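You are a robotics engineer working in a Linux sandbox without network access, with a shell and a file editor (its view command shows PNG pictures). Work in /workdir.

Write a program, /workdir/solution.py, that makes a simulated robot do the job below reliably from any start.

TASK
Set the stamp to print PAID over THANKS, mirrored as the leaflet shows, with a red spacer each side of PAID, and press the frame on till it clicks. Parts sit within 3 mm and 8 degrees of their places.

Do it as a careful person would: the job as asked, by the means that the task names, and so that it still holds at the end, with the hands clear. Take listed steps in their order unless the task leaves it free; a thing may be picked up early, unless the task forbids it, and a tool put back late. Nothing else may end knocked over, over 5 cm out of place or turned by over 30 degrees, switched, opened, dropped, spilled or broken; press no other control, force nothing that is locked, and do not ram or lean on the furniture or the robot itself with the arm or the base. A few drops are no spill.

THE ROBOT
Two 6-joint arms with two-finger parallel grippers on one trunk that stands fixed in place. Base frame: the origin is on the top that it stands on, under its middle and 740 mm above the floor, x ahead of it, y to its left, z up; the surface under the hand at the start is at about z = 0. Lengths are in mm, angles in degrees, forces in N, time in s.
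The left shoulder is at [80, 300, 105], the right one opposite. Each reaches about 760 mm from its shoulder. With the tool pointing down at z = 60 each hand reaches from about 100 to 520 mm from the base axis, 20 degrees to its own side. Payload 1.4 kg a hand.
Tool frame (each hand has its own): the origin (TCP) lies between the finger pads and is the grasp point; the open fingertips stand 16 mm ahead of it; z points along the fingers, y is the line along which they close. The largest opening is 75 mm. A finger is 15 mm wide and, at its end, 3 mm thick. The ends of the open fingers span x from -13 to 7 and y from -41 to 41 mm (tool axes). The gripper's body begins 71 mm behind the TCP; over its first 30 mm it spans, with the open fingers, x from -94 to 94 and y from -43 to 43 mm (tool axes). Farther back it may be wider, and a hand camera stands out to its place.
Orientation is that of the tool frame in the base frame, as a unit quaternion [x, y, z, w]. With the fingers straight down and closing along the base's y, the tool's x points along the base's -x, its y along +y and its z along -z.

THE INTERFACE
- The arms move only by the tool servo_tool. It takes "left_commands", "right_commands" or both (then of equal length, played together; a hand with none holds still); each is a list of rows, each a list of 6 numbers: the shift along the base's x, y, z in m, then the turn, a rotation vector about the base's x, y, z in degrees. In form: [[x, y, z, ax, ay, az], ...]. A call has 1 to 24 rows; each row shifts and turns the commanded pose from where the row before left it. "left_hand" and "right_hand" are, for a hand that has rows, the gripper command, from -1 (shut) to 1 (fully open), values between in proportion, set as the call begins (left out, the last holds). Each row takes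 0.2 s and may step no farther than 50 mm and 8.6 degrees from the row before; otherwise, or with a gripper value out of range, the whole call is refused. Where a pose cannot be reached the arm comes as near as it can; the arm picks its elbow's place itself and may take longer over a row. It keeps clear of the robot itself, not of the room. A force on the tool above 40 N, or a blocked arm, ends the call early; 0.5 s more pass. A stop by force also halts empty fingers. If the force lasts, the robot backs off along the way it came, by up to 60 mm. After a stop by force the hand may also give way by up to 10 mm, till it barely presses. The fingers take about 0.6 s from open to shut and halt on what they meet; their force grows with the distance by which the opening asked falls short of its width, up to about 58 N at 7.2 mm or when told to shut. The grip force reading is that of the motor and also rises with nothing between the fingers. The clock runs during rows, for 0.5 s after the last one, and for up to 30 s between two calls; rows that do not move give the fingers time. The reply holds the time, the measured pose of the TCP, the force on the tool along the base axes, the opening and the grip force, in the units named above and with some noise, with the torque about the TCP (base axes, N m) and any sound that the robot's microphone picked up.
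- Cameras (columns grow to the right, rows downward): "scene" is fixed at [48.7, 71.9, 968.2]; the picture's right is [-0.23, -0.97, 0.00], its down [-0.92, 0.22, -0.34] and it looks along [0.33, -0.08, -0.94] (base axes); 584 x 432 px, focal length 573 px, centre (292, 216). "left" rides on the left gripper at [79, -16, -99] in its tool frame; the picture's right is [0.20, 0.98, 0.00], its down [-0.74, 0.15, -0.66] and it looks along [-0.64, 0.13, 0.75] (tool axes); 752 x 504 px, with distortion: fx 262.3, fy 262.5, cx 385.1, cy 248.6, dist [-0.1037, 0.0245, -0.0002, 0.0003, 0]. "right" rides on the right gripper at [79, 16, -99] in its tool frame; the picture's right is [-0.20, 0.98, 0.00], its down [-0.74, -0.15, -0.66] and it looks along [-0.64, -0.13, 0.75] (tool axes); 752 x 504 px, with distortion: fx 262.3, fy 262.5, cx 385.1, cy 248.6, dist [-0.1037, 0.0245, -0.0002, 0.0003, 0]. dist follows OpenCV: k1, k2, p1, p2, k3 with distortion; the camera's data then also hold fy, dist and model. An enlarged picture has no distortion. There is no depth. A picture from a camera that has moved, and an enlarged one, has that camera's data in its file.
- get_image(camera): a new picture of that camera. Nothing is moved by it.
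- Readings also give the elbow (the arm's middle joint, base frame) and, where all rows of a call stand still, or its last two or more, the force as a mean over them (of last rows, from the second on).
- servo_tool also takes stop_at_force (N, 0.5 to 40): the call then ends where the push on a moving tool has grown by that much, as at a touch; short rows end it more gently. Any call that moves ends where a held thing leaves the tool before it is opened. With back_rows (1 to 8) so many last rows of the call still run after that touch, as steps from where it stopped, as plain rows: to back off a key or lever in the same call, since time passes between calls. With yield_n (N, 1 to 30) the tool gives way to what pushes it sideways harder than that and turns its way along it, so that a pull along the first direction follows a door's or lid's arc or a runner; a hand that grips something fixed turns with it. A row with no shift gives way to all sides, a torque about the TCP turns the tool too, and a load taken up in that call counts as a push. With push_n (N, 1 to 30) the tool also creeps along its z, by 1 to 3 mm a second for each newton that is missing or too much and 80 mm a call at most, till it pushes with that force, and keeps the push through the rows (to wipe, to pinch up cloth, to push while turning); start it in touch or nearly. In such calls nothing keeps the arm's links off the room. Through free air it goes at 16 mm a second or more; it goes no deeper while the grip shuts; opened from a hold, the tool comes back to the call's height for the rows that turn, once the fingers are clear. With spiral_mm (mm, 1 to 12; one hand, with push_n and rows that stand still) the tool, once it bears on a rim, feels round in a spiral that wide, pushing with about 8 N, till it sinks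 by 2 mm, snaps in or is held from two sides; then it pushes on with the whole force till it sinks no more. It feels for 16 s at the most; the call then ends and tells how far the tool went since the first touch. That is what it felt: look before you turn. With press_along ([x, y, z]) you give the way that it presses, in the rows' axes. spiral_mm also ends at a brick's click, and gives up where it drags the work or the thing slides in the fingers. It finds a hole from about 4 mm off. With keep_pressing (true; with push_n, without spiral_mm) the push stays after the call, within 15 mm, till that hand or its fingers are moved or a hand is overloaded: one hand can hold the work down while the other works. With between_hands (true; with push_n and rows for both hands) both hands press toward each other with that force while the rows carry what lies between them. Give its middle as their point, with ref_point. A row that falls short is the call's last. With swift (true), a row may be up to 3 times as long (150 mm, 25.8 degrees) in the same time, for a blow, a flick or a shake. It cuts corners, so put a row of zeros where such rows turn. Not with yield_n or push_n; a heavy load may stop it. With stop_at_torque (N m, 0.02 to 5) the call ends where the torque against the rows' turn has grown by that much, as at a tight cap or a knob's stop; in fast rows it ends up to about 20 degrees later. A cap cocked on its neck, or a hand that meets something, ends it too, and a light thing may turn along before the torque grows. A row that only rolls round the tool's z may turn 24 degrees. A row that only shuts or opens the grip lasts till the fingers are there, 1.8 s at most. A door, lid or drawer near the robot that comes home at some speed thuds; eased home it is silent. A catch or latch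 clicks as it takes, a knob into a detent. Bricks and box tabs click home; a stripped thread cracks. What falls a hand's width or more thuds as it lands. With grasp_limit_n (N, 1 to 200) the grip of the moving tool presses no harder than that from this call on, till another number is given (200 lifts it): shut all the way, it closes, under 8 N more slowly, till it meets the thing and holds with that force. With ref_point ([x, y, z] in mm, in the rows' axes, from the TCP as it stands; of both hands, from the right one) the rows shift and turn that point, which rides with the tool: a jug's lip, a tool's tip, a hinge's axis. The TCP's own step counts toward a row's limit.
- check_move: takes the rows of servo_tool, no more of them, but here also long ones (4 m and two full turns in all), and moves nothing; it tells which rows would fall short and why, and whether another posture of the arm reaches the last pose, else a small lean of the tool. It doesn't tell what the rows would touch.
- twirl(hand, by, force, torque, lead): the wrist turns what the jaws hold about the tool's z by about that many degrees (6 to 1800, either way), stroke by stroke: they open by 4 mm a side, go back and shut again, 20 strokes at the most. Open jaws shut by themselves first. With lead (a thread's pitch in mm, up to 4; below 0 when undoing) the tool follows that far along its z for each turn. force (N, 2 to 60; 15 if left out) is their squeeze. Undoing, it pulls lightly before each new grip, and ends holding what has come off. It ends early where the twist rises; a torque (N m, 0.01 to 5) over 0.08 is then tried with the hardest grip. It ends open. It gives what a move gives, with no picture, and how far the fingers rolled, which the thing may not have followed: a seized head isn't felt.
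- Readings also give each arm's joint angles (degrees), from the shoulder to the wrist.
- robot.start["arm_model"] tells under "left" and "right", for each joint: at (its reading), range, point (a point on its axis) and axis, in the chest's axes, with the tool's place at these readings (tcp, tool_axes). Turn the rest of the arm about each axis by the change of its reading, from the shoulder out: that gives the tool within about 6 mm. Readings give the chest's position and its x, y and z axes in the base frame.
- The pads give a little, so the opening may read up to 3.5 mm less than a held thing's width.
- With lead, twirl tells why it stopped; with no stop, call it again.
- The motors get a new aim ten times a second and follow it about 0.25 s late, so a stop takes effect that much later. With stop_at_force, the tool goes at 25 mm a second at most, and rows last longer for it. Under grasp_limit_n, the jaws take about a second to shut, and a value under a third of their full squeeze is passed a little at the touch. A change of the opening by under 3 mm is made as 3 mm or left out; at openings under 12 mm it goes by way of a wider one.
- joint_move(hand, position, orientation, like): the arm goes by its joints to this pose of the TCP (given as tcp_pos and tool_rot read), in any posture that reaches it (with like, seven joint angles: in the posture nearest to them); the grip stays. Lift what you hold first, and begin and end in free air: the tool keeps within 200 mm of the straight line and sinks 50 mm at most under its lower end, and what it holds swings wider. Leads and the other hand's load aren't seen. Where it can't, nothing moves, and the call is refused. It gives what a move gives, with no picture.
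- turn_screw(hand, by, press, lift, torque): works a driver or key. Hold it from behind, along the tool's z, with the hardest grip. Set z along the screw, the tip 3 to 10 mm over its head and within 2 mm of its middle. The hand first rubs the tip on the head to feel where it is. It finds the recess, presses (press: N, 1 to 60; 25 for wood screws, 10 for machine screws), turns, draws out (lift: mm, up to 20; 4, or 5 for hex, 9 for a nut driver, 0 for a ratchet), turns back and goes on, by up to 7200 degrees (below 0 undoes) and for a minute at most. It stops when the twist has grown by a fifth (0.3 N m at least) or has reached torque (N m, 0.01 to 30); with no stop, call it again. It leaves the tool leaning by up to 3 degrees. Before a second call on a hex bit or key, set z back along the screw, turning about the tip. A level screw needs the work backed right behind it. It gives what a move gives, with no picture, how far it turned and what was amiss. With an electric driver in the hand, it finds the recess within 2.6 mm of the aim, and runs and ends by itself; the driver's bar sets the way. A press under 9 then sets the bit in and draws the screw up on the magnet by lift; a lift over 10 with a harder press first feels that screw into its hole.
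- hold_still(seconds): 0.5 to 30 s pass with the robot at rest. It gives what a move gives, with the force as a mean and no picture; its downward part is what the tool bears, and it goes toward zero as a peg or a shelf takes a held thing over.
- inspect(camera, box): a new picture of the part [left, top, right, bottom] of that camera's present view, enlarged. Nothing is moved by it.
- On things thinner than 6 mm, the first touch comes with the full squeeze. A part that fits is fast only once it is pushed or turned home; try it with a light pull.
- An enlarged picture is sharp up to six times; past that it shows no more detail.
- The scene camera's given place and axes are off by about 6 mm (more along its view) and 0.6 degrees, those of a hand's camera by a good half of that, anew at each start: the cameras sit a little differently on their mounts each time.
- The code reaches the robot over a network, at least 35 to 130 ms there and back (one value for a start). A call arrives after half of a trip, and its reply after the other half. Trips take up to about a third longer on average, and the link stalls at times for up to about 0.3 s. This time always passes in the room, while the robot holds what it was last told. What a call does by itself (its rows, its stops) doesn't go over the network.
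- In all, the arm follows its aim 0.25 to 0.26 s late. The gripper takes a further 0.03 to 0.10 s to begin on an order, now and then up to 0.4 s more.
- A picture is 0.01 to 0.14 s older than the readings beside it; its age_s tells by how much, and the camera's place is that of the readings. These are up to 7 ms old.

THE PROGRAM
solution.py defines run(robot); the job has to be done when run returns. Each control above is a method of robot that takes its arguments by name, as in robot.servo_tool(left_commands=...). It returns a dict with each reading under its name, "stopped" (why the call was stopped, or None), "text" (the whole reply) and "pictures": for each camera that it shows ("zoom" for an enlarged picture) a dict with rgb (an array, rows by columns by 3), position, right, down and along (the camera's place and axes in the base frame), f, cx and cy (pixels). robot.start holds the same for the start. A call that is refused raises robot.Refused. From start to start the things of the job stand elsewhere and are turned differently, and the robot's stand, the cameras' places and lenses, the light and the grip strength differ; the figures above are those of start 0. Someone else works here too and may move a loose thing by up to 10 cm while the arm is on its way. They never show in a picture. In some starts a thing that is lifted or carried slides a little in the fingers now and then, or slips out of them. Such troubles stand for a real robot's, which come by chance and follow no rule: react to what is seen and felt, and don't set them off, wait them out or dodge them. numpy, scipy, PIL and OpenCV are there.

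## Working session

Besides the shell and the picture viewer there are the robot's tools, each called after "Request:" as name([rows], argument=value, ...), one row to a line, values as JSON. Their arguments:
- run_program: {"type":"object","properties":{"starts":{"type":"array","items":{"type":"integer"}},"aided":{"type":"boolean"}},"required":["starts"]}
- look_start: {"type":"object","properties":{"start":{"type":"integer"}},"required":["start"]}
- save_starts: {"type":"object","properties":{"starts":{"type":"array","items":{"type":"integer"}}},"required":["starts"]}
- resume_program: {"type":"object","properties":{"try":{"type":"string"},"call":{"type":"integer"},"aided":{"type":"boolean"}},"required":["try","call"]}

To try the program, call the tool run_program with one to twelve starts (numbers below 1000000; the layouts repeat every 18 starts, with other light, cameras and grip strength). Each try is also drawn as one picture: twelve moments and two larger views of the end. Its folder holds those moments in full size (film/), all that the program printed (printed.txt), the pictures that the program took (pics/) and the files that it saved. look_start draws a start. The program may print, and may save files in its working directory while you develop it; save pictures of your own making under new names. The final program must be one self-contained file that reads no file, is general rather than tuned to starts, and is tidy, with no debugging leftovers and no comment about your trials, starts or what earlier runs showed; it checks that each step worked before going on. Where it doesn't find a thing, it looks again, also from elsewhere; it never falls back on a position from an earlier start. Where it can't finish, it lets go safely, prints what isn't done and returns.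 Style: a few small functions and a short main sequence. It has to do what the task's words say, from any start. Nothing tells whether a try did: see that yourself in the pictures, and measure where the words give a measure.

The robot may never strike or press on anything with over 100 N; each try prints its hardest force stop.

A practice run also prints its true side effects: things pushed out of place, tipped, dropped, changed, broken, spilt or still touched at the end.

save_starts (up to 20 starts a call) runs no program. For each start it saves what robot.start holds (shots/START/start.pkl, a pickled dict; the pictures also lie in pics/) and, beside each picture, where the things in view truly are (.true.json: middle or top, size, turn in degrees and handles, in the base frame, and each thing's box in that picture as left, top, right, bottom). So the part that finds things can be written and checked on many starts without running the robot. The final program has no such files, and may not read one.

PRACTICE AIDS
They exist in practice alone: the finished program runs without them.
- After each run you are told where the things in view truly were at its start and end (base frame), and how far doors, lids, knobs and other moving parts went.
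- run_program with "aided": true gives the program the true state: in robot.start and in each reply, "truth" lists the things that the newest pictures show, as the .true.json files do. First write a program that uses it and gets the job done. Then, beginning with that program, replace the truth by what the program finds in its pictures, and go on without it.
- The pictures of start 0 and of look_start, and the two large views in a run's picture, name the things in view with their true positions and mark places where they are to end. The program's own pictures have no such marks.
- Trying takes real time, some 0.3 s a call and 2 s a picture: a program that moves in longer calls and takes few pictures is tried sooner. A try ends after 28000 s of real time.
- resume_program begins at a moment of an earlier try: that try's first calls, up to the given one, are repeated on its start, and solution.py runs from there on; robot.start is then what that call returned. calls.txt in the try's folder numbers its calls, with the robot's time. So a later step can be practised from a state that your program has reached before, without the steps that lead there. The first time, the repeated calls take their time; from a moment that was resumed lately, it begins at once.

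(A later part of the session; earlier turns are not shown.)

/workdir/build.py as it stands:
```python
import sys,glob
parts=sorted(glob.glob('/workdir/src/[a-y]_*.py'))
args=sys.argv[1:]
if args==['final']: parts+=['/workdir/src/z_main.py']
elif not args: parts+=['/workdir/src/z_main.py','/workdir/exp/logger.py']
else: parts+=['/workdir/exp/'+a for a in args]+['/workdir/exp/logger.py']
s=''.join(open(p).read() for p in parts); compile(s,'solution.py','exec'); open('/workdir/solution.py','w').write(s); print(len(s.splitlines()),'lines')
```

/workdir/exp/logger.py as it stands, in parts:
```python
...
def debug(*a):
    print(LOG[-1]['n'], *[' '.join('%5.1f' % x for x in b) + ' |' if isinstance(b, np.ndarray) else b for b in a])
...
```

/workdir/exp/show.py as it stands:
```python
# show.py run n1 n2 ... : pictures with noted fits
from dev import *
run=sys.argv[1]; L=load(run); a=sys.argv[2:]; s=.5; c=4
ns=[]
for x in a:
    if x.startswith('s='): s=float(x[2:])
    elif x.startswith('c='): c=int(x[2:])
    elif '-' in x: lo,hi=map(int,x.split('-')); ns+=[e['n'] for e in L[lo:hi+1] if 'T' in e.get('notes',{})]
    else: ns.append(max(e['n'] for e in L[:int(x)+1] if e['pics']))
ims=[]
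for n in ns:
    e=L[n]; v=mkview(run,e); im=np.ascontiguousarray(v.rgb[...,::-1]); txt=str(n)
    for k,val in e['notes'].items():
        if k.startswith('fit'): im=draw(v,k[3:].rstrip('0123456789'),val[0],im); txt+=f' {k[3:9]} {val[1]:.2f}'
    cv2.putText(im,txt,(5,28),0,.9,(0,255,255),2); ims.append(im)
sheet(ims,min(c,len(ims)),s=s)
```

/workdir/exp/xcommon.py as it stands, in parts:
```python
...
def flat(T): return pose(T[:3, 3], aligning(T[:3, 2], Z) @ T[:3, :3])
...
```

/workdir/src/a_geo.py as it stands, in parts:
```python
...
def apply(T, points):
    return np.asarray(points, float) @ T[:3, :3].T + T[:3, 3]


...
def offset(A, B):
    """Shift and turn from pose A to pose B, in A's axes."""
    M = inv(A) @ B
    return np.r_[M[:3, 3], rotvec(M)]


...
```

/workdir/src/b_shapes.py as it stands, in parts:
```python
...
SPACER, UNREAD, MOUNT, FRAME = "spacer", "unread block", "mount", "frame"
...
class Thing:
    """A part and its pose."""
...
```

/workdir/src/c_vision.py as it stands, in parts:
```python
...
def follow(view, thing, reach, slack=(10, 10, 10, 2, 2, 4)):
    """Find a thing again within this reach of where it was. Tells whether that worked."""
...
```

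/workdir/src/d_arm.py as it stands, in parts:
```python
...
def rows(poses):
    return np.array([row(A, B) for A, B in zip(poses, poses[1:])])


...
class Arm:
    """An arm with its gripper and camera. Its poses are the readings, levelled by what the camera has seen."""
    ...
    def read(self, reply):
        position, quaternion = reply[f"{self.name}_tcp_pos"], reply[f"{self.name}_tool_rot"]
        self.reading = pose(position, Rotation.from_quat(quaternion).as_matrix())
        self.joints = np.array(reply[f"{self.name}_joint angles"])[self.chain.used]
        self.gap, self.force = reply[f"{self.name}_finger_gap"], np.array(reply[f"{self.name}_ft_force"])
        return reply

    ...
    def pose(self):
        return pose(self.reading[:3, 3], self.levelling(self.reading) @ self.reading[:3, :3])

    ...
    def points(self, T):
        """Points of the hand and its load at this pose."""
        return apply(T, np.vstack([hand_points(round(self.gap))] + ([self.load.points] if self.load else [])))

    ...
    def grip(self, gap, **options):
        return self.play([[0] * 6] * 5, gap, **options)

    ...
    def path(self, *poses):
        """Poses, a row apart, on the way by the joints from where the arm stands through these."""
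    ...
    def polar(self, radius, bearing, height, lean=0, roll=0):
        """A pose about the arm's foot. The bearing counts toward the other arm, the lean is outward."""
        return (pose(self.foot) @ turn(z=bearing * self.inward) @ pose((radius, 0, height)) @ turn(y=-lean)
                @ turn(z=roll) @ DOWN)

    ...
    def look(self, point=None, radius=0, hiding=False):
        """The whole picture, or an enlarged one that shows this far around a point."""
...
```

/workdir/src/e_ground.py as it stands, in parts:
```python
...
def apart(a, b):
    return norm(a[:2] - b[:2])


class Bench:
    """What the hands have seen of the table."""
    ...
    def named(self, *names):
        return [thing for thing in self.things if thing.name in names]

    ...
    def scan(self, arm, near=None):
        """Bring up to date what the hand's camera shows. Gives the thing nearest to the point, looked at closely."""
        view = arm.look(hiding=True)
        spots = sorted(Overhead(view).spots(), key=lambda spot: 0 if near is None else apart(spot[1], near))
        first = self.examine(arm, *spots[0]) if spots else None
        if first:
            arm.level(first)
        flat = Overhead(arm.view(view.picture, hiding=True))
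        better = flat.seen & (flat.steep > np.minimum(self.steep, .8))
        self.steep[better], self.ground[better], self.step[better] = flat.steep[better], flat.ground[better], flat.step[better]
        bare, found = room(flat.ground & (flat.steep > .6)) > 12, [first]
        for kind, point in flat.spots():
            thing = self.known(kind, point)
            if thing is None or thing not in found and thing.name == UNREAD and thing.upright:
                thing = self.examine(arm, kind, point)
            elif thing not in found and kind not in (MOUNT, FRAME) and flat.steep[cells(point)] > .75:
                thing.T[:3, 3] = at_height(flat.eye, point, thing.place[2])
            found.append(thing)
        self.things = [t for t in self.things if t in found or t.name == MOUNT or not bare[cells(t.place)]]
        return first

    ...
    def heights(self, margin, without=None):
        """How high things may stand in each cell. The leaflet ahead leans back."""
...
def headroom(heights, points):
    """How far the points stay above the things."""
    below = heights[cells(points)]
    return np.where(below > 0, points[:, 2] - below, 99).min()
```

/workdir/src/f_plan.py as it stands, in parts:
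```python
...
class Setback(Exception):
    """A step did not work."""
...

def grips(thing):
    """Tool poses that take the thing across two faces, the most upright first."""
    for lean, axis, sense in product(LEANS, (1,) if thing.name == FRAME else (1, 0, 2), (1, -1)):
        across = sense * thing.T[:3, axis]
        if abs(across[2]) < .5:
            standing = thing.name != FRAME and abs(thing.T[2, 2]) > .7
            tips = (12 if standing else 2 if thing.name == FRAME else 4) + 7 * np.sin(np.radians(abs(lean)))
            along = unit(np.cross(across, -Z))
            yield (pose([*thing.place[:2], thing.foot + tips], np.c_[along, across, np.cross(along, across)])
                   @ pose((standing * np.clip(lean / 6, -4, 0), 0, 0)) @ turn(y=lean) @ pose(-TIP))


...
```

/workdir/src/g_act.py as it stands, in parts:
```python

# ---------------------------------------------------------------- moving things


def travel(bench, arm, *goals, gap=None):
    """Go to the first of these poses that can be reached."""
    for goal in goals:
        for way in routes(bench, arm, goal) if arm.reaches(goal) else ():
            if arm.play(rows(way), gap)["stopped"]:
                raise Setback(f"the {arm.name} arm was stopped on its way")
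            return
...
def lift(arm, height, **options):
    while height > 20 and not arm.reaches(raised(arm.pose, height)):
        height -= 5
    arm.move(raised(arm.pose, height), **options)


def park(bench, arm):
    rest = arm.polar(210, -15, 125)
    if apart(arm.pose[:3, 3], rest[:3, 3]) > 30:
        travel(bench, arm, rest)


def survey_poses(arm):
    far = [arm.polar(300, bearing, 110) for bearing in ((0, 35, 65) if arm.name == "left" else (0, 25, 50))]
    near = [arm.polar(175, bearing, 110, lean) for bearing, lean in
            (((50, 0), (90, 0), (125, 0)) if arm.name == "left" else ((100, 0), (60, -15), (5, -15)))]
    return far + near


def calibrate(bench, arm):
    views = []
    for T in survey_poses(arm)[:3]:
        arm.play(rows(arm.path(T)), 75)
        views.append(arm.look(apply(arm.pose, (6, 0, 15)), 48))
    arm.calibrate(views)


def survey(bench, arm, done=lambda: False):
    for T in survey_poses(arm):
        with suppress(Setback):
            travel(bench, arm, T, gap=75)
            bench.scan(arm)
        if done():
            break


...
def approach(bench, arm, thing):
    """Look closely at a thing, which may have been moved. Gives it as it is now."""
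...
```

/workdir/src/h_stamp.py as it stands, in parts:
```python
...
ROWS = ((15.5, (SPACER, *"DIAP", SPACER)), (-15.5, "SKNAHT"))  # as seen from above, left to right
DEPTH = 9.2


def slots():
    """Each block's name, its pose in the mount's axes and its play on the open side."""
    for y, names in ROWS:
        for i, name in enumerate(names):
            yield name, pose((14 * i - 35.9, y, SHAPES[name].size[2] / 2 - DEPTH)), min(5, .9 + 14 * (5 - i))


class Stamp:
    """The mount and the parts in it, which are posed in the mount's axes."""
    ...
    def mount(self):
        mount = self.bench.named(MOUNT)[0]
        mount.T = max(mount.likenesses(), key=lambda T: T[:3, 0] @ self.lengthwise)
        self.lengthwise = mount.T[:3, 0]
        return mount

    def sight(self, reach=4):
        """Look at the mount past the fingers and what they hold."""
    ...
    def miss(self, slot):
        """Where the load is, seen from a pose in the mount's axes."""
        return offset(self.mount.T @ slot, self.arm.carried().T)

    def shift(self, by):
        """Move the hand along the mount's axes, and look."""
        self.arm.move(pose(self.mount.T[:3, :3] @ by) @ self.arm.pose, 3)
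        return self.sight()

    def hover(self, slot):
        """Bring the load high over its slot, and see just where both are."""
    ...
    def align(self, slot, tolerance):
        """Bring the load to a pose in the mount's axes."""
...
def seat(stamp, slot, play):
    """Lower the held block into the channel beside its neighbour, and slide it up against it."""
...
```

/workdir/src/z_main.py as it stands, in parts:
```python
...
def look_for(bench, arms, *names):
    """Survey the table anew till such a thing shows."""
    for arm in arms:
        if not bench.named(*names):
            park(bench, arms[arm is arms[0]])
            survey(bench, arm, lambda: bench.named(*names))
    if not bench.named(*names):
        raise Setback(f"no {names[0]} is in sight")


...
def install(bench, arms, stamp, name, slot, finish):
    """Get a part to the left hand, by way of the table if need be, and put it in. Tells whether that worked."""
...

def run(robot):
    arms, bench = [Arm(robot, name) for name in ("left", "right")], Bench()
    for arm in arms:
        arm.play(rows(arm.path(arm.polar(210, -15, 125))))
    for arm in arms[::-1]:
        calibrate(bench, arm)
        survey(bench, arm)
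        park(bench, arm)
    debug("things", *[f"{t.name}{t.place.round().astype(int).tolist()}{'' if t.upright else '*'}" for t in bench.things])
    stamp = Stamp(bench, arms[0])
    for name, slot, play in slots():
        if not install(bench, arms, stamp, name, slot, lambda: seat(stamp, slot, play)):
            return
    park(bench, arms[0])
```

View /workdir/pics/m.png

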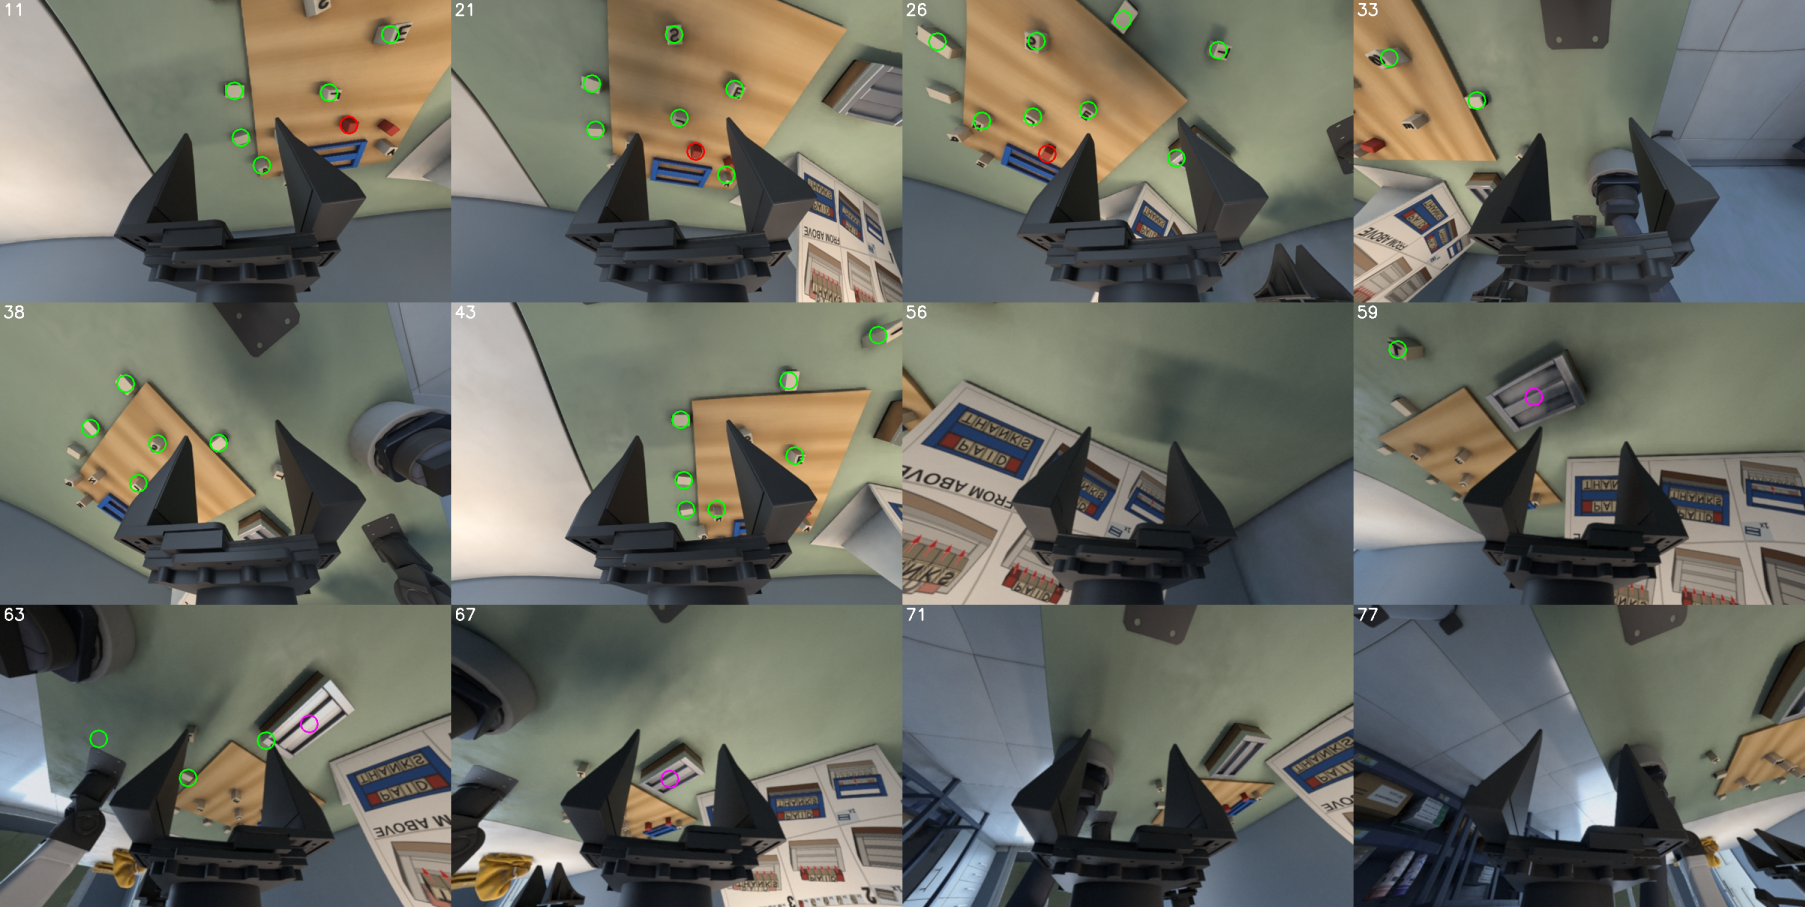

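```bash
cd /workdir; python - <<'E'
import re
def sub(f,a,b):
    s=open(f).read(); assert a in s,(f,a); open(f,'w').write(s.replace(a,b))
sub('src/g_act.py','''def survey_poses(arm):
    far = [arm.polar(300, bearing, 110) for bearing in ((0, 35, 65) if arm.name == "left" else (0, 25, 50))]
    near = [arm.polar(175, bearing, 110, lean) for bearing, lean in
            (((50, 0), (90, 0), (125, 0)) if arm.name == "left" else ((100, 0), (60, -15), (5, -15)))]
    return far + near


def calibrate(bench, arm):
    views = []
    for T in survey_poses(arm)[:3]:
        arm.play(rows(arm.path(T)), 75)
        views.append(arm.look(apply(arm.pose, (6, 0, 15)), 48))
    arm.calibrate(views)


def survey(bench, arm, done=lambda: False):
    for T in survey_poses(arm):
        with suppress(Setback):
            travel(bench, arm, T, gap=75)
            bench.scan(arm)
        if done():
            break
''','''def calibrate(arm):
    views = []
    for radius, bearing, lean in SURVEY[arm.name][2::-1]:
        arm.play(rows(arm.path(arm.polar(radius, bearing, 110, lean))), 75)
        views.append(arm.look(apply(arm.pose, (6, 0, 15)), 48))
    arm.calibrate(views)


def survey(bench, arm, swing=0):
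    for radius, bearing, lean in SURVEY[arm.name]:
        T = arm.polar(radius, bearing + swing, 110, lean)
        if radius <= 300 or headroom(bench.heights(12), arm.points(T)) > 10:
            with suppress(Setback):
                travel(bench, arm, T, gap=75)
                bench.scan(arm)
    park(bench, arm)
''')
sub('src/g_act.py','''moving things


def travel''','''moving things

SURVEY = {  # radius, bearing and lean of the poses from which each hand looks the table over
    "left": ((300, 0, 0), (300, 35, 0), (300, 65, 0), (175, 125, 0), (175, 90, 0), (175, 50, 0)),
    "right": ((300, 0, 0), (300, 25, 0), (300, 50, 0), (410, 28, 0), (410, 5, 0), (175, 5, -15), (175, 60, -15), (175, 100, 0)),
}


def travel''')
sub('src/g_act.py','''    if apart(arm.pose[:3, 3], rest[:3, 3]) > 30:
        travel(bench, arm, rest)''','''    if apart(arm.pose[:3, 3], rest[:3, 3]) > 30:
        with suppress(Setback):
            travel(bench, arm, rest)''')
sub('src/e_ground.py','(flat.steep > .6)) > 12','(flat.steep > .6)) > 20')
sub('src/z_main.py','''    for arm in arms:
        if not bench.named(*names):
            park(bench, arms[arm is arms[0]])
            survey(bench, arm, lambda: bench.named(*names))
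    if not bench.named(*names):
        raise Setback(f"no {names[0]} is in sight")
''','''    for swing in (0, -10, 10):
        if bench.named(*names):
            return
        bench.things = bench.named(MOUNT)
        park(bench, arms[0])
        for arm in arms[::-1]:
            survey(bench, arm, swing)
        debug("things", *[f"{t.name}{t.place.round().astype(int).tolist()}{'' if t.upright else '*'}" for t in bench.things])
    if not bench.named(*names):
        raise Lost(f"no {names[0]} is in sight")
''')
s=open('src/z_main.py').read()
s=s[:s.index('def run(robot)')]+'''def run(robot):
    arms, bench = [Arm(robot, name) for name in ("left", "right")], Bench()
    for arm in arms:
        calibrate(arm)
        park(bench, arm)
    look_for(bench, arms, MOUNT)
    approach(bench, arms[0], bench.named(MOUNT)[0])
    stamp = Stamp(bench, arms[0])
    for name, slot, play in slots():
        if not install(bench, arms, stamp, name, slot, lambda: seat(stamp, slot, play)):
            return
    install(bench, arms, stamp, FRAME, FRAME_SLOT, lambda: cap(stamp))
    park(bench, arms[0])
'''
open('src/z_main.py','w').write(s)
sub('src/f_plan.py','''def grips(thing):''','''class Lost(Exception):
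    """The job cannot be finished."""


def grips(thing):''')
sub('src/h_stamp.py','DEPTH = 9.2\n','DEPTH, FRAME_SLOT = 9.2, pose((0, 0, 4.4))\n')
open('src/h_stamp.py','a').write('''

def cap(stamp):
    """Lower the held frame over the blocks and press it home."""
    arm = stamp.arm
    stamp.hover(FRAME_SLOT)
    for x, y in ((-.6, 0), (-.6, .8), (-.6, -.8), (-1.8, 0), (.6, 0)):
        stamp.align(FRAME_SLOT @ pose((x, y, 20)), (.6, .5, 2, 1.5, 1.5, .6))
        stamp.shift((0, 0, 3 - stamp.miss(FRAME_SLOT)[2]))
        debug("down", stamp.miss(FRAME_SLOT), arm.force)
        if stamp.miss(FRAME_SLOT)[2] < 7:
            break
    else:
        raise Setback("the frame does not go over the blocks")
    for force in (8, 16, 24, 30):
        reply = arm.play([[0] * 6] * 12, push_n=force)
        debug("press", force, stamp.miss(FRAME_SLOT), arm.force, reply["text"][:300])
        if "click" in reply["text"]:
            break
    arm.grip(75)
    arm.load = None
    lift(arm, 45)
    part = Thing(FRAME, FRAME_SLOT)
    view = stamp.sight(8)
    seen = Thing(FRAME, stamp.mount.T @ part.T)
    debug("end", follow(view, seen, 5), offset(stamp.mount.T @ part.T, seen.T))
''')
E
python build.py
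```

```text
1232 lines
```

Request:
run_program(starts=[9,7,1,5], aided=true)

```text
start 9: the program ran to its end; ended at 465 s after 489 calls; force stops 0; side effects: none; picture: runs/016_start9/film.png
truly, at the start (base frame, mm): stamp mount middle [285.0, 198.0, 18.0], turned 58.0 degrees; blank spacer middle [302.0, -17.0, 19.0], turned 77.0 degrees; letter p block middle [452.0, -138.0, 21.0], turned -35.0 degrees; letter a block middle [268.0, -129.0, 21.0], turned -99.0 degrees; letter i block middle [80.0, 30.0, 13.0], turned -42.0 degrees; letter d block middle [138.0, -51.0, 13.0], turned -135.0 degrees; blank spacer middle [269.0, 62.0, 19.0], turned -34.0 degrees; letter t block middle [174.0, 55.0, 21.0], turned -75.0 degrees; letter h block middle [402.0, -171.0, 21.0], turned -53.0 degrees; letter a block middle [355.0, -164.0, 21.0], turned 33.0 degrees; letter n block middle [430.0, 61.0, 21.0], turned -165.0 degrees; letter k block middle [287.0, -169.0, 21.0], turned -14.0 degrees; letter s block middle [33.0, -160.0, 13.0], turned 42.0 degrees; type frame middle [435.0, -50.0, 13.0], turned -90.0 degrees; stamp leaflet middle [570.0, 220.0, 133.0], turned -90.0 degrees; letter l block middle [315.0, -78.0, 21.0], turned 176.0 degrees
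truly, at the end (base frame, mm): stamp mount middle [285.0, 198.0, 18.0], turned 58.0 degrees; blank spacer middle [302.0, -17.0, 19.0], turned 77.0 degrees; letter p block middle [452.0, -138.0, 21.0], turned -35.0 degrees; letter a block middle [268.0, -129.0, 21.0], turned -99.0 degrees; letter i block middle [165.0, 475.0, 7.0], turned 87.0 degrees; letter d block middle [270.0, 203.0, 33.0], turned -103.0 degrees; blank spacer middle [253.0, 176.0, 37.0], turned 58.0 degrees; letter t block middle [174.0, 55.0, 21.0], turned -75.0 degrees; letter h block middle [402.0, -171.0, 21.0], turned -53.0 degrees; letter a block middle [355.0, -164.0, 21.0], turned 33.0 degrees; letter n block middle [430.0, 61.0, 21.0], turned -165.0 degrees; letter k block middle [287.0, -169.0, 21.0], turned -14.0 degrees; letter s block middle [33.0, -160.0, 13.0], turned 42.0 degrees; type frame middle [435.0, -50.0, 13.0], turned -90.0 degrees; letter l block middle [315.0, -78.0, 21.0], turned 176.0 degrees; stamp leaflet middle [570.0, 220.0, 133.0], turned -90.0 degrees
 -0.3  -0.4   0.0 |  -0.6   1.0   2.6 |
242 align   0.9   0.9   0.3  -0.0  -0.3  -0.0 |  -1.8   1.0   1.2 |
244 align   0.7   0.6   0.2   0.5  -0.1  -0.0 |  -0.6   1.2   3.9 |
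246 down   5.1   0.4  12.8   0.3   0.1  -0.1 |   0.1   2.9  11.9 |
246 SETBACK the I did not enter the channel
255 load   0.0   0.0  -0.0  -0.1   0.0  -0.0 | True
258 align   1.7   0.7   1.5  -0.6  -0.4   0.5 |   0.6   0.1   1.5 |
260 down   6.3   0.5  12.9  -0.9  -0.4   0.5 |   0.5   2.4  10.9 |
260 SETBACK the I did not enter the channel
267 load   0.1  -0.0  -0.1  -0.0  -0.0  -0.0 | True
288 take left I 147.8 468.0  13.4 | 1.0
299 SETBACK the I is not in the fingers
322 SETBACK the right arm has no way there
322 SETBACK the right arm has no way there
364 things A[355, -162, 19] H[402, -169, 20] P[451, -135, 20] L[315, -74, 19] E[259, -18, 19] spacer[301, -13, 19] A[267, -128, 21] K[285, -169, 20] S[29, -158, 14] mount[283, 189, 34] N[424, 47, 18] T[167, 43, 22] spacer[294, -35, 19] None[87, 203, 16]
382 SETBACK the right arm has no way there
382 SETBACK the right arm has no way there
429 things A[356, -163, 19] H[401, -170, 20] L[315, -74, 18] E[252, -38, 19] spacer[300, -17, 18] A[267, -126, 20] K[285, -169, 20] S[30, -158, 14] None[316, 223, 16] L[305, -92, 20] None[67, 195, 16] None[243, 136, 16] T[154, 41, 13] mount[274, 190, 25] None[294, 240, 16]
448 SETBACK the right arm has no way there
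448 SETBACK the right arm has no way there
459 SETBACK the right arm has no way there
489 things K[290, -168, 19] A[357, -162, 18] L[317, -74, 18] spacer[298, -12, 18] frame[432, -49, 12] E[259, -18, 20] A[266, -128, 20] H[402, -170, 19] S[30, -160, 14] mount[286, 185, 31] E[251, -35, 23] None[-12, -146, 16] T[157, 35, 23] None[80, 204, 16]
Traceback (most recent call last):
  File "solution.py", line 1229, in run
    try: _run(spy)
         ~~~~^^^^^
  File "solution.py", line 1178, in run
    if not install(bench, arms, stamp, name, slot, lambda: seat(stamp, slot, play)):
           ~~~~~~~^^^^^^^^^^^^^^^^^^^^^^^^^^^^^^^^^^^^^^^^^^^^^^^^^^^^^^^^^^^^^^^^^
  File "solution.py", line 1160, in install
    pick_up(bench, arms, name, place, swap)
    ~~~~~~~^^^^^^^^^^^^^^^^^^^^^^^^^^^^^^^^
  File "solution.py", line 1133, in pick_up
    look_for(bench, arms, name, *[UNREAD] * (name in GLYPHS))
    ~~~~~~~~^^^^^^^^^^^^^^^^^^^^^^^^^^^^^^^^^^^^^^^^^^^^^^^^^
  File "solution.py", line 1127, in look_for
    raise Lost(f"no {names[0]} is in sight")
<run_path>.Lost: no I is in sight
calls 490 cpu 101

start 7: the program ran to its end; ended at 649 s after 744 calls; force stops 0; side effects: none; picture: runs/016_start7/film.png
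truly, at the start (base frame, mm): stamp mount middle [267.0, 72.0, 18.0], turned 92.0 degrees; blank spacer middle [418.0, -139.0, 19.0], turned -92.0 degrees; letter p block middle [474.0, -269.0, 21.0], turned 27.0 degrees; letter a block middle [347.0, -297.0, 7.0], turned 175.0 degrees; letter d block middle [202.0, -145.0, 7.0], turned -97.0 degrees; blank spacer middle [433.0, -74.0, 19.0], turned 142.0 degrees; letter t block middle [160.0, -49.0, 13.0], turned 32.0 degrees; letter h block middle [514.0, -228.0, 21.0], turned 167.0 degrees; letter a block middle [471.0, -63.0, 21.0], turned 78.0 degrees; letter n block middle [422.0, -240.0, 21.0], turned -95.0 degrees; letter k block middle [420.0, -298.0, 8.0], turned -170.0 degrees; letter s block middle [273.0, -204.0, 21.0], turned 107.0 degrees; type frame middle [485.0, -150.0, 13.0], turned -90.0 degrees; stamp leaflet middle [544.0, 224.0, 133.0], turned -107.0 degrees; letter l block middle [365.0, -178.0, 21.0], turned 176.0 degrees; type board middle [370.0, -150.0, 4.0], turned -90.0 degrees
truly, at the end (base frame, mm): stamp mount middle [267.0, 72.0, 18.0], turned 92.0 degrees; blank spacer middle [418.0, -139.0, 19.0], turned -92.0 degrees; letter p block middle [474.0, -269.0, 21.0], turned 27.0 degrees; letter a block middle [45.0, 162.0, 13.0], turned 171.0 degrees; letter i block middle [256.0, 313.0, 12.0], turned 65.0 degrees; letter d block middle [281.0, 92.0, 39.0], turned -88.0 degrees; blank spacer middle [281.0, 108.0, 37.0], turned 93.0 degrees; letter t block middle [160.0, -49.0, 13.0], turned 32.0 degrees; letter h block middle [514.0, -228.0, 21.0], turned 167.0 degrees; letter a block middle [471.0, -63.0, 21.0], turned 78.0 degrees; letter n block middle [422.0, -240.0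, 21.0], turned -95.0 degrees; letter k block middle [144.0, 65.0, 13.0], turned -9.0 degrees; type frame middle [485.0, -150.0, 13.0], turned -90.0 degrees; letter e block middle [310.0, -122.0, 21.0], turned -91.0 degrees; stamp leaflet middle [544.0, 224.0, 133.0], turned -107.0 degrees; type board middle [370.0, -150.0, 4.0], turned -90.0 degrees
ght unread block 191.3 -127.4   8.0 | -0.0
206 load  -0.3   0.1  -1.9  -0.1  -0.3  -0.1 | True
214 load  -0.2   0.0   0.2  -0.0  -2.3  -0.0 | True
235 take left D 154.5  29.6  15.0 | 1.0
247 load  -0.0   0.2   0.4   0.0  -0.3   0.1 | True
251 load   0.0   0.0   0.0   0.0  -0.0   0.1 | True
254 align   0.1   0.3   2.3   0.0  -0.4  -0.0 |  -0.7   0.5   0.5 |
256 down   4.7   0.6   2.5  -0.0  -0.5  -0.0 |   0.4  -0.4  -0.1 |
258 slide   3.4   0.5   1.1   0.1  -0.9  -0.1 |  -0.3  -1.5   2.0 | 272.1  74.6  37.0 |
260 slide   3.1   0.6   1.2   0.1  -1.9  -0.1 |   0.2  -1.9   3.1 | 272.3  74.9  36.7 |
264 follow failed D 264 0.64
264 end  99.0  99.0  99.0  99.0  99.0  99.0 |
271 take right unread block 244.2 -288.7   7.8 | 0.0
283 load  -1.9  -1.1  -0.3   0.1  -1.7  -0.1 | True
290 load   0.3  -0.0   0.1   0.0  -1.3   0.0 | True
314 take left unread block 153.4  10.0  10.8 | -0.0
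328 load   1.2  -0.9  -3.8  -0.1   3.3  -0.0 | True
335 load   0.2  -0.0  -0.4   0.0   0.1   0.0 | True
361 take left unread block 243.3 307.0   6.5 | 0.0
373 load   1.5  -1.0  -2.9  -0.2   2.1  -0.1 | True
378 load   0.0  -0.0  -0.2   0.0   0.5   0.0 | True
404 take left unread block 242.4 306.8   7.0 | -0.0
416 load   1.3  -0.9  -3.1  -0.1   2.8  -0.1 | True
425 load   0.2  -0.0  -0.4   0.0  -0.2   0.0 | True
451 take left unread block 244.1 305.5   7.1 | -0.0
463 load   1.6  -0.9  -2.2  -0.0   2.9  -0.0 | True
472 load   0.2  -0.1  -0.3   0.0  -0.2   0.0 | True
498 take left unread block 242.5 306.0   7.0 | -0.0
510 load   1.5  -0.9  -3.2  -0.0   2.9  -0.0 | True
519 load   0.2  -0.0  -0.3   0.0  -0.3   0.1 | True
542 take left unread block 235.2 302.7   7.1 | -0.0
554 load   1.0  -0.9  -2.6  -0.1   3.0   0.0 | True
563 load   0.1  -0.0  -0.2   0.0  -0.3  -0.0 | True
590 take left unread block 243.2 306.6   6.9 | -0.0
604 load   0.2   0.1   0.0  -0.1   0.6  -0.1 | True
609 load   0.2  -0.0  -0.3   0.1  -0.2  -0.0 | True
632 SETBACK the P is not where it was
638 take right unread block 347.9 -293.7  10.4 | -0.0
650 load   1.7   2.4  -0.5  -0.2  -0.1  -1.1 | True
657 load   0.0   0.0   0.1   0.0   0.0  -0.5 | True
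683 take left unread block 173.0  28.8   9.9 | -0.0
695 load   0.2  -0.0  -0.5  -0.1  -0.0  -0.1 | True
698 SETBACK the left arm was stopped on its way
704 SETBACK the unread block is not in the fingers
710 take right unread block 419.8 -296.4   7.7 | -0.0
722 load  -0.1   0.8   0.8  -3.7   0.1  -0.2 | True
731 load  -0.6  -3.5  -0.6  -2.3   0.0  -0.0 | True
calls 745 cpu 103

start 1: the program ran to its end; ended at 714 s after 826 calls; force stops 0; side effects: none; picture: runs/016_start1/film.png
truly, at the start (base frame, mm): stamp mount middle [294.0, 54.0, 18.0], turned 47.0 degrees; blank spacer middle [322.0, -129.0, 19.0], turned 22.0 degrees; letter p block middle [413.0, -215.0, 21.0], turned 19.0 degrees; letter a block middle [360.0, -175.0, 21.0], turned -105.0 degrees; letter i block middle [241.0, -120.0, 21.0], turned -38.0 degrees; letter d block middle [283.0, -210.0, 21.0], turned 134.0 degrees; blank spacer middle [488.0, -97.0, 19.0], turned -72.0 degrees; letter t block middle [281.0, -353.0, 7.0], turned 172.0 degrees; letter h block middle [378.0, -321.0, 21.0], turned -179.0 degrees; letter a block middle [425.0, -326.0, 21.0], turned -176.0 degrees; letter n block middle [347.0, -52.0, 7.0], turned 64.0 degrees; letter k block middle [455.0, -121.0, 21.0], turned -56.0 degrees; letter s block middle [134.0, -217.0, 13.0], turned -6.0 degrees; type frame middle [498.0, -290.0, 13.0], turned 120.0 degrees; letter l block middle [360.0, -231.0, 21.0], turned 177.0 degrees; type board middle [365.0, -203.0, 4.0], turned -89.0 degrees
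truly, at the end (base frame, mm): stamp mount middle [294.0, 54.0, 18.0], turned 47.0 degrees; blank spacer middle [330.0, 70.0, 37.0], turned 46.0 degrees; letter p block middle [292.0, 29.0, 39.0], turned -134.0 degrees; letter a block middle [301.0, 39.0, 39.0], turned -134.0 degrees; letter i block middle [311.0, 49.0, 39.0], turned 46.0 degrees; letter d block middle [321.0, 60.0, 39.0], turned -134.0 degrees; blank spacer middle [488.0, -97.0, 19.0], turned -72.0 degrees; letter t block middle [281.0, -353.0, 7.0], turned 172.0 degrees; letter h block middle [378.0, -321.0, 21.0], turned -179.0 degrees; letter a block middle [425.0, -326.0, 21.0], turned -176.0 degrees; letter n block middle [347.0, -52.0, 7.0], turned 64.0 degrees; letter k block middle [455.0, -121.0, 21.0], turned -56.0 degrees; letter s block middle [134.0, -217.0, 13.0], turned -6.0 degrees; type frame middle [498.0, -290.0, 13.0], turned 120.0 degrees; letter l block middle [360.0, -231.0, 21.0], turned 177.0 degrees; letter e block middle [304.0, -177.0, 21.0], turned -90.0 degrees
 594 0.3
594 SETBACK the spacer is not where it was
600 take right spacer 495.2 -97.7  20.9 | 1.0
604 follow failed spacer 604 0.12
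604 SETBACK the spacer is not where it was
611 take right spacer 492.5 -99.2  17.7 | 1.0
615 follow failed spacer 615 0.18
615 SETBACK the spacer is not where it was
621 take right spacer 494.0 -99.1  19.2 | 1.0
625 follow failed spacer 625 0.18
625 SETBACK the spacer is not where it was
632 take right spacer 495.3 -98.6  20.3 | 1.0
636 follow failed spacer 636 0.16
636 SETBACK the spacer is not where it was
643 SETBACK the spacer is not where it was
660 SETBACK the right arm has no way there
660 SETBACK the right arm has no way there
707 things unread block[292, -358, 5]* H[379, -322, 17] A[426, -325, 17] frame[497, -286, 10] unread block[344, -56, 10]* E[317, -183, 22] L[358, -228, 25] None[178, -479, 16] None[126, -483, 16] S[148, -228, 19] None[91, -211, 16] None[43, -128, 16] None[280, -126, 16] None[20, -139, 16] mount[290, 70, 18]
724 SETBACK the right arm has no way there
724 SETBACK the right arm has no way there
770 things H[383, -323, 22] L[359, -234, 28] A[424, -313, 22] unread block[353, -57, 8]* E[297, -171, 21] unread block[280, -350, 11]* None[92, -390, 16] S[158, -221, 19] L[372, -232, 27] None[95, -214, 16] unread block[329, -24, -6]* None[-1, 21, 16] mount[291, 70, 18]
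786 SETBACK the right arm has no way there
786 SETBACK the right arm has no way there
796 SETBACK the right arm has no way there
821 SETBACK the left arm was stopped on its way
826 things L[373, -239, 19] unread block[288, -359, 6]* H[382, -321, 19] unread block[351, -58, 9]* E[322, -183, 24] S[151, -227, 19] mount[291, 74, 39] None[25, -124, 16] unread block[333, -23, 2]* None[25, 0, 16]
Traceback (most recent call last):
  File "solution.py", line 1229, in run
    try: _run(spy)
         ~~~~^^^^^
  File "solution.py", line 1178, in run
    if not install(bench, arms, stamp, name, slot, lambda: seat(stamp, slot, play)):
           ~~~~~~~^^^^^^^^^^^^^^^^^^^^^^^^^^^^^^^^^^^^^^^^^^^^^^^^^^^^^^^^^^^^^^^^^
  File "solution.py", line 1160, in install
    pick_up(bench, arms, name, place, swap)
    ~~~~~~~^^^^^^^^^^^^^^^^^^^^^^^^^^^^^^^^
  File "solution.py", line 1133, in pick_up
    look_for(bench, arms, name, *[UNREAD] * (name in GLYPHS))
    ~~~~~~~~^^^^^^^^^^^^^^^^^^^^^^^^^^^^^^^^^^^^^^^^^^^^^^^^^
  File "solution.py", line 1127, in look_for
    raise Lost(f"no {names[0]} is in sight")
<run_path>.Lost: no spacer is in sight
calls 827 cpu 140

start 5: the program ran to its end; ended at 295 s after 421 calls; force stops 0; side effects: stamp type05 is still touched; picture: runs/016_start5/film.png
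truly, at the start (base frame, mm): stamp mount middle [199.0, 235.0, 18.0], turned -32.0 degrees; blank spacer middle [380.0, -137.0, 11.0], turned 153.0 degrees; letter p block middle [162.0, -77.0, 21.0], turned 118.0 degrees; letter a block middle [197.0, -197.0, 8.0], turned -8.0 degrees; letter d block middle [73.0, -58.0, 21.0], turned -21.0 degrees; blank spacer middle [209.0, 69.0, 19.0], turned -177.0 degrees; letter t block middle [87.0, 51.0, 21.0], turned 56.0 degrees; letter h block middle [309.0, -164.0, 21.0], turned 159.0 degrees; letter a block middle [168.0, 68.0, 21.0], turned -175.0 degrees; letter n block middle [266.0, 98.0, 8.0], turned 0.0 degrees; letter k block middle [340.0, -95.0, 21.0], turned 35.0 degrees; letter s block middle [85.0, 16.0, 21.0], turned -13.0 degrees; type frame middle [327.0, -14.0, 13.0], turned 92.0 degrees; stamp leaflet middle [482.0, 212.0, 133.0], turned -90.0 degrees; letter l block middle [215.0, -78.0, 21.0], turned 176.0 degrees; type board middle [220.0, -50.0, 4.0], turned -90.0 degrees
truly, at the end (base frame, mm): stamp mount middle [199.0, 235.0, 18.0], turned -32.0 degrees; blank spacer middle [380.0, -137.0, 11.0], turned 153.0 degrees; letter p block middle [162.0, -77.0, 21.0], turned 118.0 degrees; letter a block middle [197.0, -197.0, 8.0], turned -8.0 degrees; letter d block middle [73.0, -58.0, 21.0], turned -21.0 degrees; blank spacer middle [178.0, 265.0, 70.0], turned 148.0 degrees; letter t block middle [87.0, 51.0, 21.0], turned 56.0 degrees; letter h block middle [309.0, -164.0, 21.0], turned 159.0 degrees; letter a block middle [168.0, 68.0, 21.0], turned -175.0 degrees; letter n block middle [266.0, 98.0, 8.0], turned 0.0 degrees; letter k block middle [340.0, -95.0, 21.0], turned 35.0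 degrees; letter s block middle [85.0, 16.0, 21.0], turned -13.0 degrees; type frame middle [327.0, -14.0, 13.0], turned 92.0 degrees; letter e block middle [160.0, -22.0, 21.0], turned -91.0 degrees; letter l block middle [215.0, -78.0, 21.0], turned 176.0 degrees; stamp leaflet middle [482.0, 212.0, 133.0], turned -90.0 degrees
load   0.1   0.0  -0.2  -0.1   0.1   0.0 | True
186 align   1.2  -0.0  19.3   0.5   1.1  -0.2 |  -0.2  -0.3  -0.4 |
186 SETBACK the spacer is held up above its place
195 load   0.0   0.0  -0.0  -0.1   0.0   0.0 | True
198 align  -1.1  -2.4  20.3  -0.0   0.1   0.1 |   0.3  -0.4   0.0 |
198 SETBACK the spacer is held up above its place
206 load  -0.1  -0.0   0.1   0.0  -0.1  -0.0 | True
209 align  -3.0  -1.8  21.4   0.3   0.1   0.0 |   0.5  -0.5   1.1 |
209 SETBACK the spacer is held up above its place
214 load  -0.1  -0.1   0.2  -0.0  -0.2   0.0 | True
236 take left spacer 250.1 329.2   9.1 | 1.0
248 load  -0.3   0.0  -0.1  -0.1  -0.2  -0.1 | True
252 load   0.0  -0.0  -0.0   0.0   0.1   0.0 | True
255 align   1.8  -1.3  19.3   0.8   0.8  -0.6 |  -1.4   0.3  -0.2 |
255 SETBACK the spacer is held up above its place
264 load   0.0   0.0  -0.1   0.0   0.0   0.1 | True
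267 align  -0.5  -1.0  20.3   0.6  -0.3  -0.4 |   0.4  -0.4  -0.2 |
267 SETBACK the spacer is held up above its place
276 load  -0.0  -0.0   0.1  -0.1  -0.0  -0.0 | True
279 align  -2.3  -1.3  20.3   0.0   0.4  -0.2 |  -0.1  -0.3  -0.2 |
279 SETBACK the spacer is held up above its place
285 load  -0.1  -0.1   0.2   0.0  -0.2   0.0 | True
307 take left spacer 249.0 329.1   9.2 | 1.0
319 load   0.4   0.1   0.1  -0.0   0.1   0.0 | True
323 load   0.0  -0.0  -0.0  -0.0   0.0  -0.0 | True
326 align  -0.0   0.4  18.3   0.8   1.0  -0.4 |  -0.2  -0.2   0.9 |
326 SETBACK the spacer is held up above its place
336 load  -0.5  -0.4   0.8  -0.0  -0.6  -0.0 | True
339 align  -0.9  -4.7  25.3   3.2   0.6  -0.8 |  -0.7   1.9  -0.6 |
339 SETBACK the spacer is held up above its place
347 load   0.5   0.3  -0.7  -0.0   0.6   0.0 | True
350 align  -1.6  -2.0  19.6  -0.1   0.9   0.1 |  -0.4  -0.6   0.1 |
350 SETBACK the spacer is held up above its place
356 load  -0.1  -0.0   0.1   0.1  -0.1  -0.1 | True
379 take left spacer 250.3 329.2   8.6 | 1.0
391 load   0.2   0.0  -0.1  -0.1   0.0  -0.0 | True
395 load   0.1  -0.0  -0.1  -0.1   0.2  -0.0 | True
398 align   0.5  -0.7  17.7   0.7   1.7  -0.8 |   0.1   0.5   0.9 |
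398 SETBACK the spacer is held up above its place
407 load  -0.0  -0.0   0.0  -0.0   0.0   0.0 | True
410 align  -1.4  -2.3  20.2  -0.1  -0.5  -0.2 |  -0.2   0.5   0.3 |
410 SETBACK the spacer is held up above its place
418 load   0.3   0.1  -0.4  -0.1   0.4   0.0 | True
421 align  -1.5  -1.0  19.4   0.1   0.5  -0.1 |   0.2  -0.2   0.0 |
421 SETBACK the spacer is held up above its place
calls 422 cpu 56
```

```bash
cd /workdir; head -50 runs/016_start9/printed.txt | cut -c1-260; cd exp; python show.py 16:9 170-186 226-246 s=.5 c=5
```

```text
39 SETBACK the right arm has no way there
39 SETBACK the right arm has no way there
81 things A[356, -163, 18] H[402, -169, 20] P[453, -137, 20] L[316, -74, 19] E[259, -18, 19] spacer[301, -13, 18] A[267, -128, 21] D[126, -71, 12] K[287, -169, 19] S[29, -158, 15] mount[282, 190, 33] spacer[265, 46, 18] N[424, 47, 18] T[167, 43, 22] spacer[294
89 take left spacer 264.6  51.8  18.6 | 1.0
101 load   0.1  -0.1  -0.6  -0.1   0.1   0.1 | True
105 load   0.1   0.2  -0.3   0.1   1.2   0.2 | True
108 align   0.7  -0.1   0.7  -0.3   0.3   0.3 |  -0.6   1.8  -0.1 |
110 down   5.6   0.2   3.0  -0.3   0.3   0.4 |   0.7   0.7   0.0 |
112 slide   1.1   0.7  -0.3  -0.3   0.3   0.4 |  -0.1   2.4   2.9 | 281.4 188.3  37.6 |
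114 slide   1.1   0.6  -0.2  -0.3   0.1   0.3 |  -0.6   0.2   0.2 | 281.3 188.4  37.6 |
118 end   0.1   0.3   0.5   0.1   0.0   0.4 |
125 take left D 129.5 -62.4  17.5 | 1.0
137 load  -1.5   0.6  -1.1  -0.0  -1.8  -0.0 | True
142 load   0.0  -0.2  -0.1  -0.1   0.1   0.0 | True
145 align  -0.0   0.4   0.9  -0.1   0.0   0.4 |   2.7  -0.4   1.0 |
147 down   4.8   0.2   2.5  -0.1  -0.2   0.3 |   0.0   0.3  -0.3 |
149 slide   1.5   0.1   0.9   0.0  -0.7   0.4 |   0.3   1.5   2.9 | 280.3 190.2  36.0 |
151 slide   1.2   0.1   1.0   0.1  -0.9   0.5 |   1.2  -0.4   2.8 | 280.2 189.7  36.2 |
155 end   0.4   1.8   0.4  -0.0   0.1   3.4 |
161 take left I  69.8  20.6  16.8 | 1.0
173 load   0.4  -1.0  -1.6  -2.7   0.1  -0.0 | True
179 load   0.0   0.0  -0.7   0.0  -0.0   0.0 | True
203 take left I 233.7 391.3  12.0 | 1.0
215 load  -0.4  -0.1  -0.2  -0.1  -0.0   0.0 | True
219 load   0.3   0.1  -0.4  -0.1   0.2  -0.0 | True
222 align   0.1   0.1   0.7  -0.6  -0.3  -0.1 |   0.5   0.6   1.2 |
224 down   4.5  -0.1  13.0  -0.8  -0.4  -0.1 |   0.5   1.7  10.9 |
224 SETBACK the I did not enter the channel
233 load  -0.0   0.0   0.0  -0.1   0.0   0.0 | True
236 align   1.4   1.2   0.6  -0.2  -0.4   0.3 |   1.6   0.1   2.1 |
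238 align   1.2   1.2   0.5  -0.3  -0.5   0.4 |  -0.2   0.9   2.0 |
240 align   1.1   1.1   0.4  -0.3  -0.4   0.0 |  -0.6   1.0   2.6 |
242 align   0.9   0.9   0.3  -0.0  -0.3  -0.0 |  -1.8   1.0   1.2 |
244 align   0.7   0.6   0.2   0.5  -0.1  -0.0 |  -0.6   1.2   3.9 |
246 down   5.1   0.4  12.8   0.3   0.1  -0.1 |   0.1   2.9  11.9 |
246 SETBACK the I did not enter the channel
255 load   0.0   0.0  -0.0  -0.1   0.0  -0.0 | True
258 align   1.7   0.7   1.5  -0.6  -0.4   0.5 |   0.6   0.1   1.5 |
260 down   6.3   0.5  12.9  -0.9  -0.4   0.5 |   0.5   2.4  10.9 |
260 SETBACK the I did not enter the channel
267 load   0.1  -0.0  -0.1  -0.0  -0.0  -0.0 | True
288 take left I 147.8 468.0  13.4 | 1.0
299 SETBACK the I is not in the fingers
322 SETBACK the right arm has no way there
322 SETBACK the right arm has no way there
364 things A[355, -162, 19] H[402, -169, 20] P[451, -135, 20] L[315, -74, 19] E[259, -18, 19] spacer[301, -13, 19] A[267, -128, 21] K[285, -169, 20] S[29, -158, 14] mount[283, 189, 34] N[424, 47, 18] T[167, 43, 22] spacer[294, -35, 19] None[87, 203, 16]
382 SETBACK the right arm has no way there
382 SETBACK the right arm has no way there
429 things A[356, -163, 19] H[401, -170, 20] L[315, -74, 18] E[252, -38, 19] spacer[300, -17, 18] A[267, -126, 20] K[285, -169, 20] S[30, -158, 14] None[316, 223, 16] L[305, -92, 20] None[67, 195, 16] None[243, 136, 16] T[154, 41, 13] mount[274, 190, 25] None[
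448 SETBACK the right arm has no way there
```

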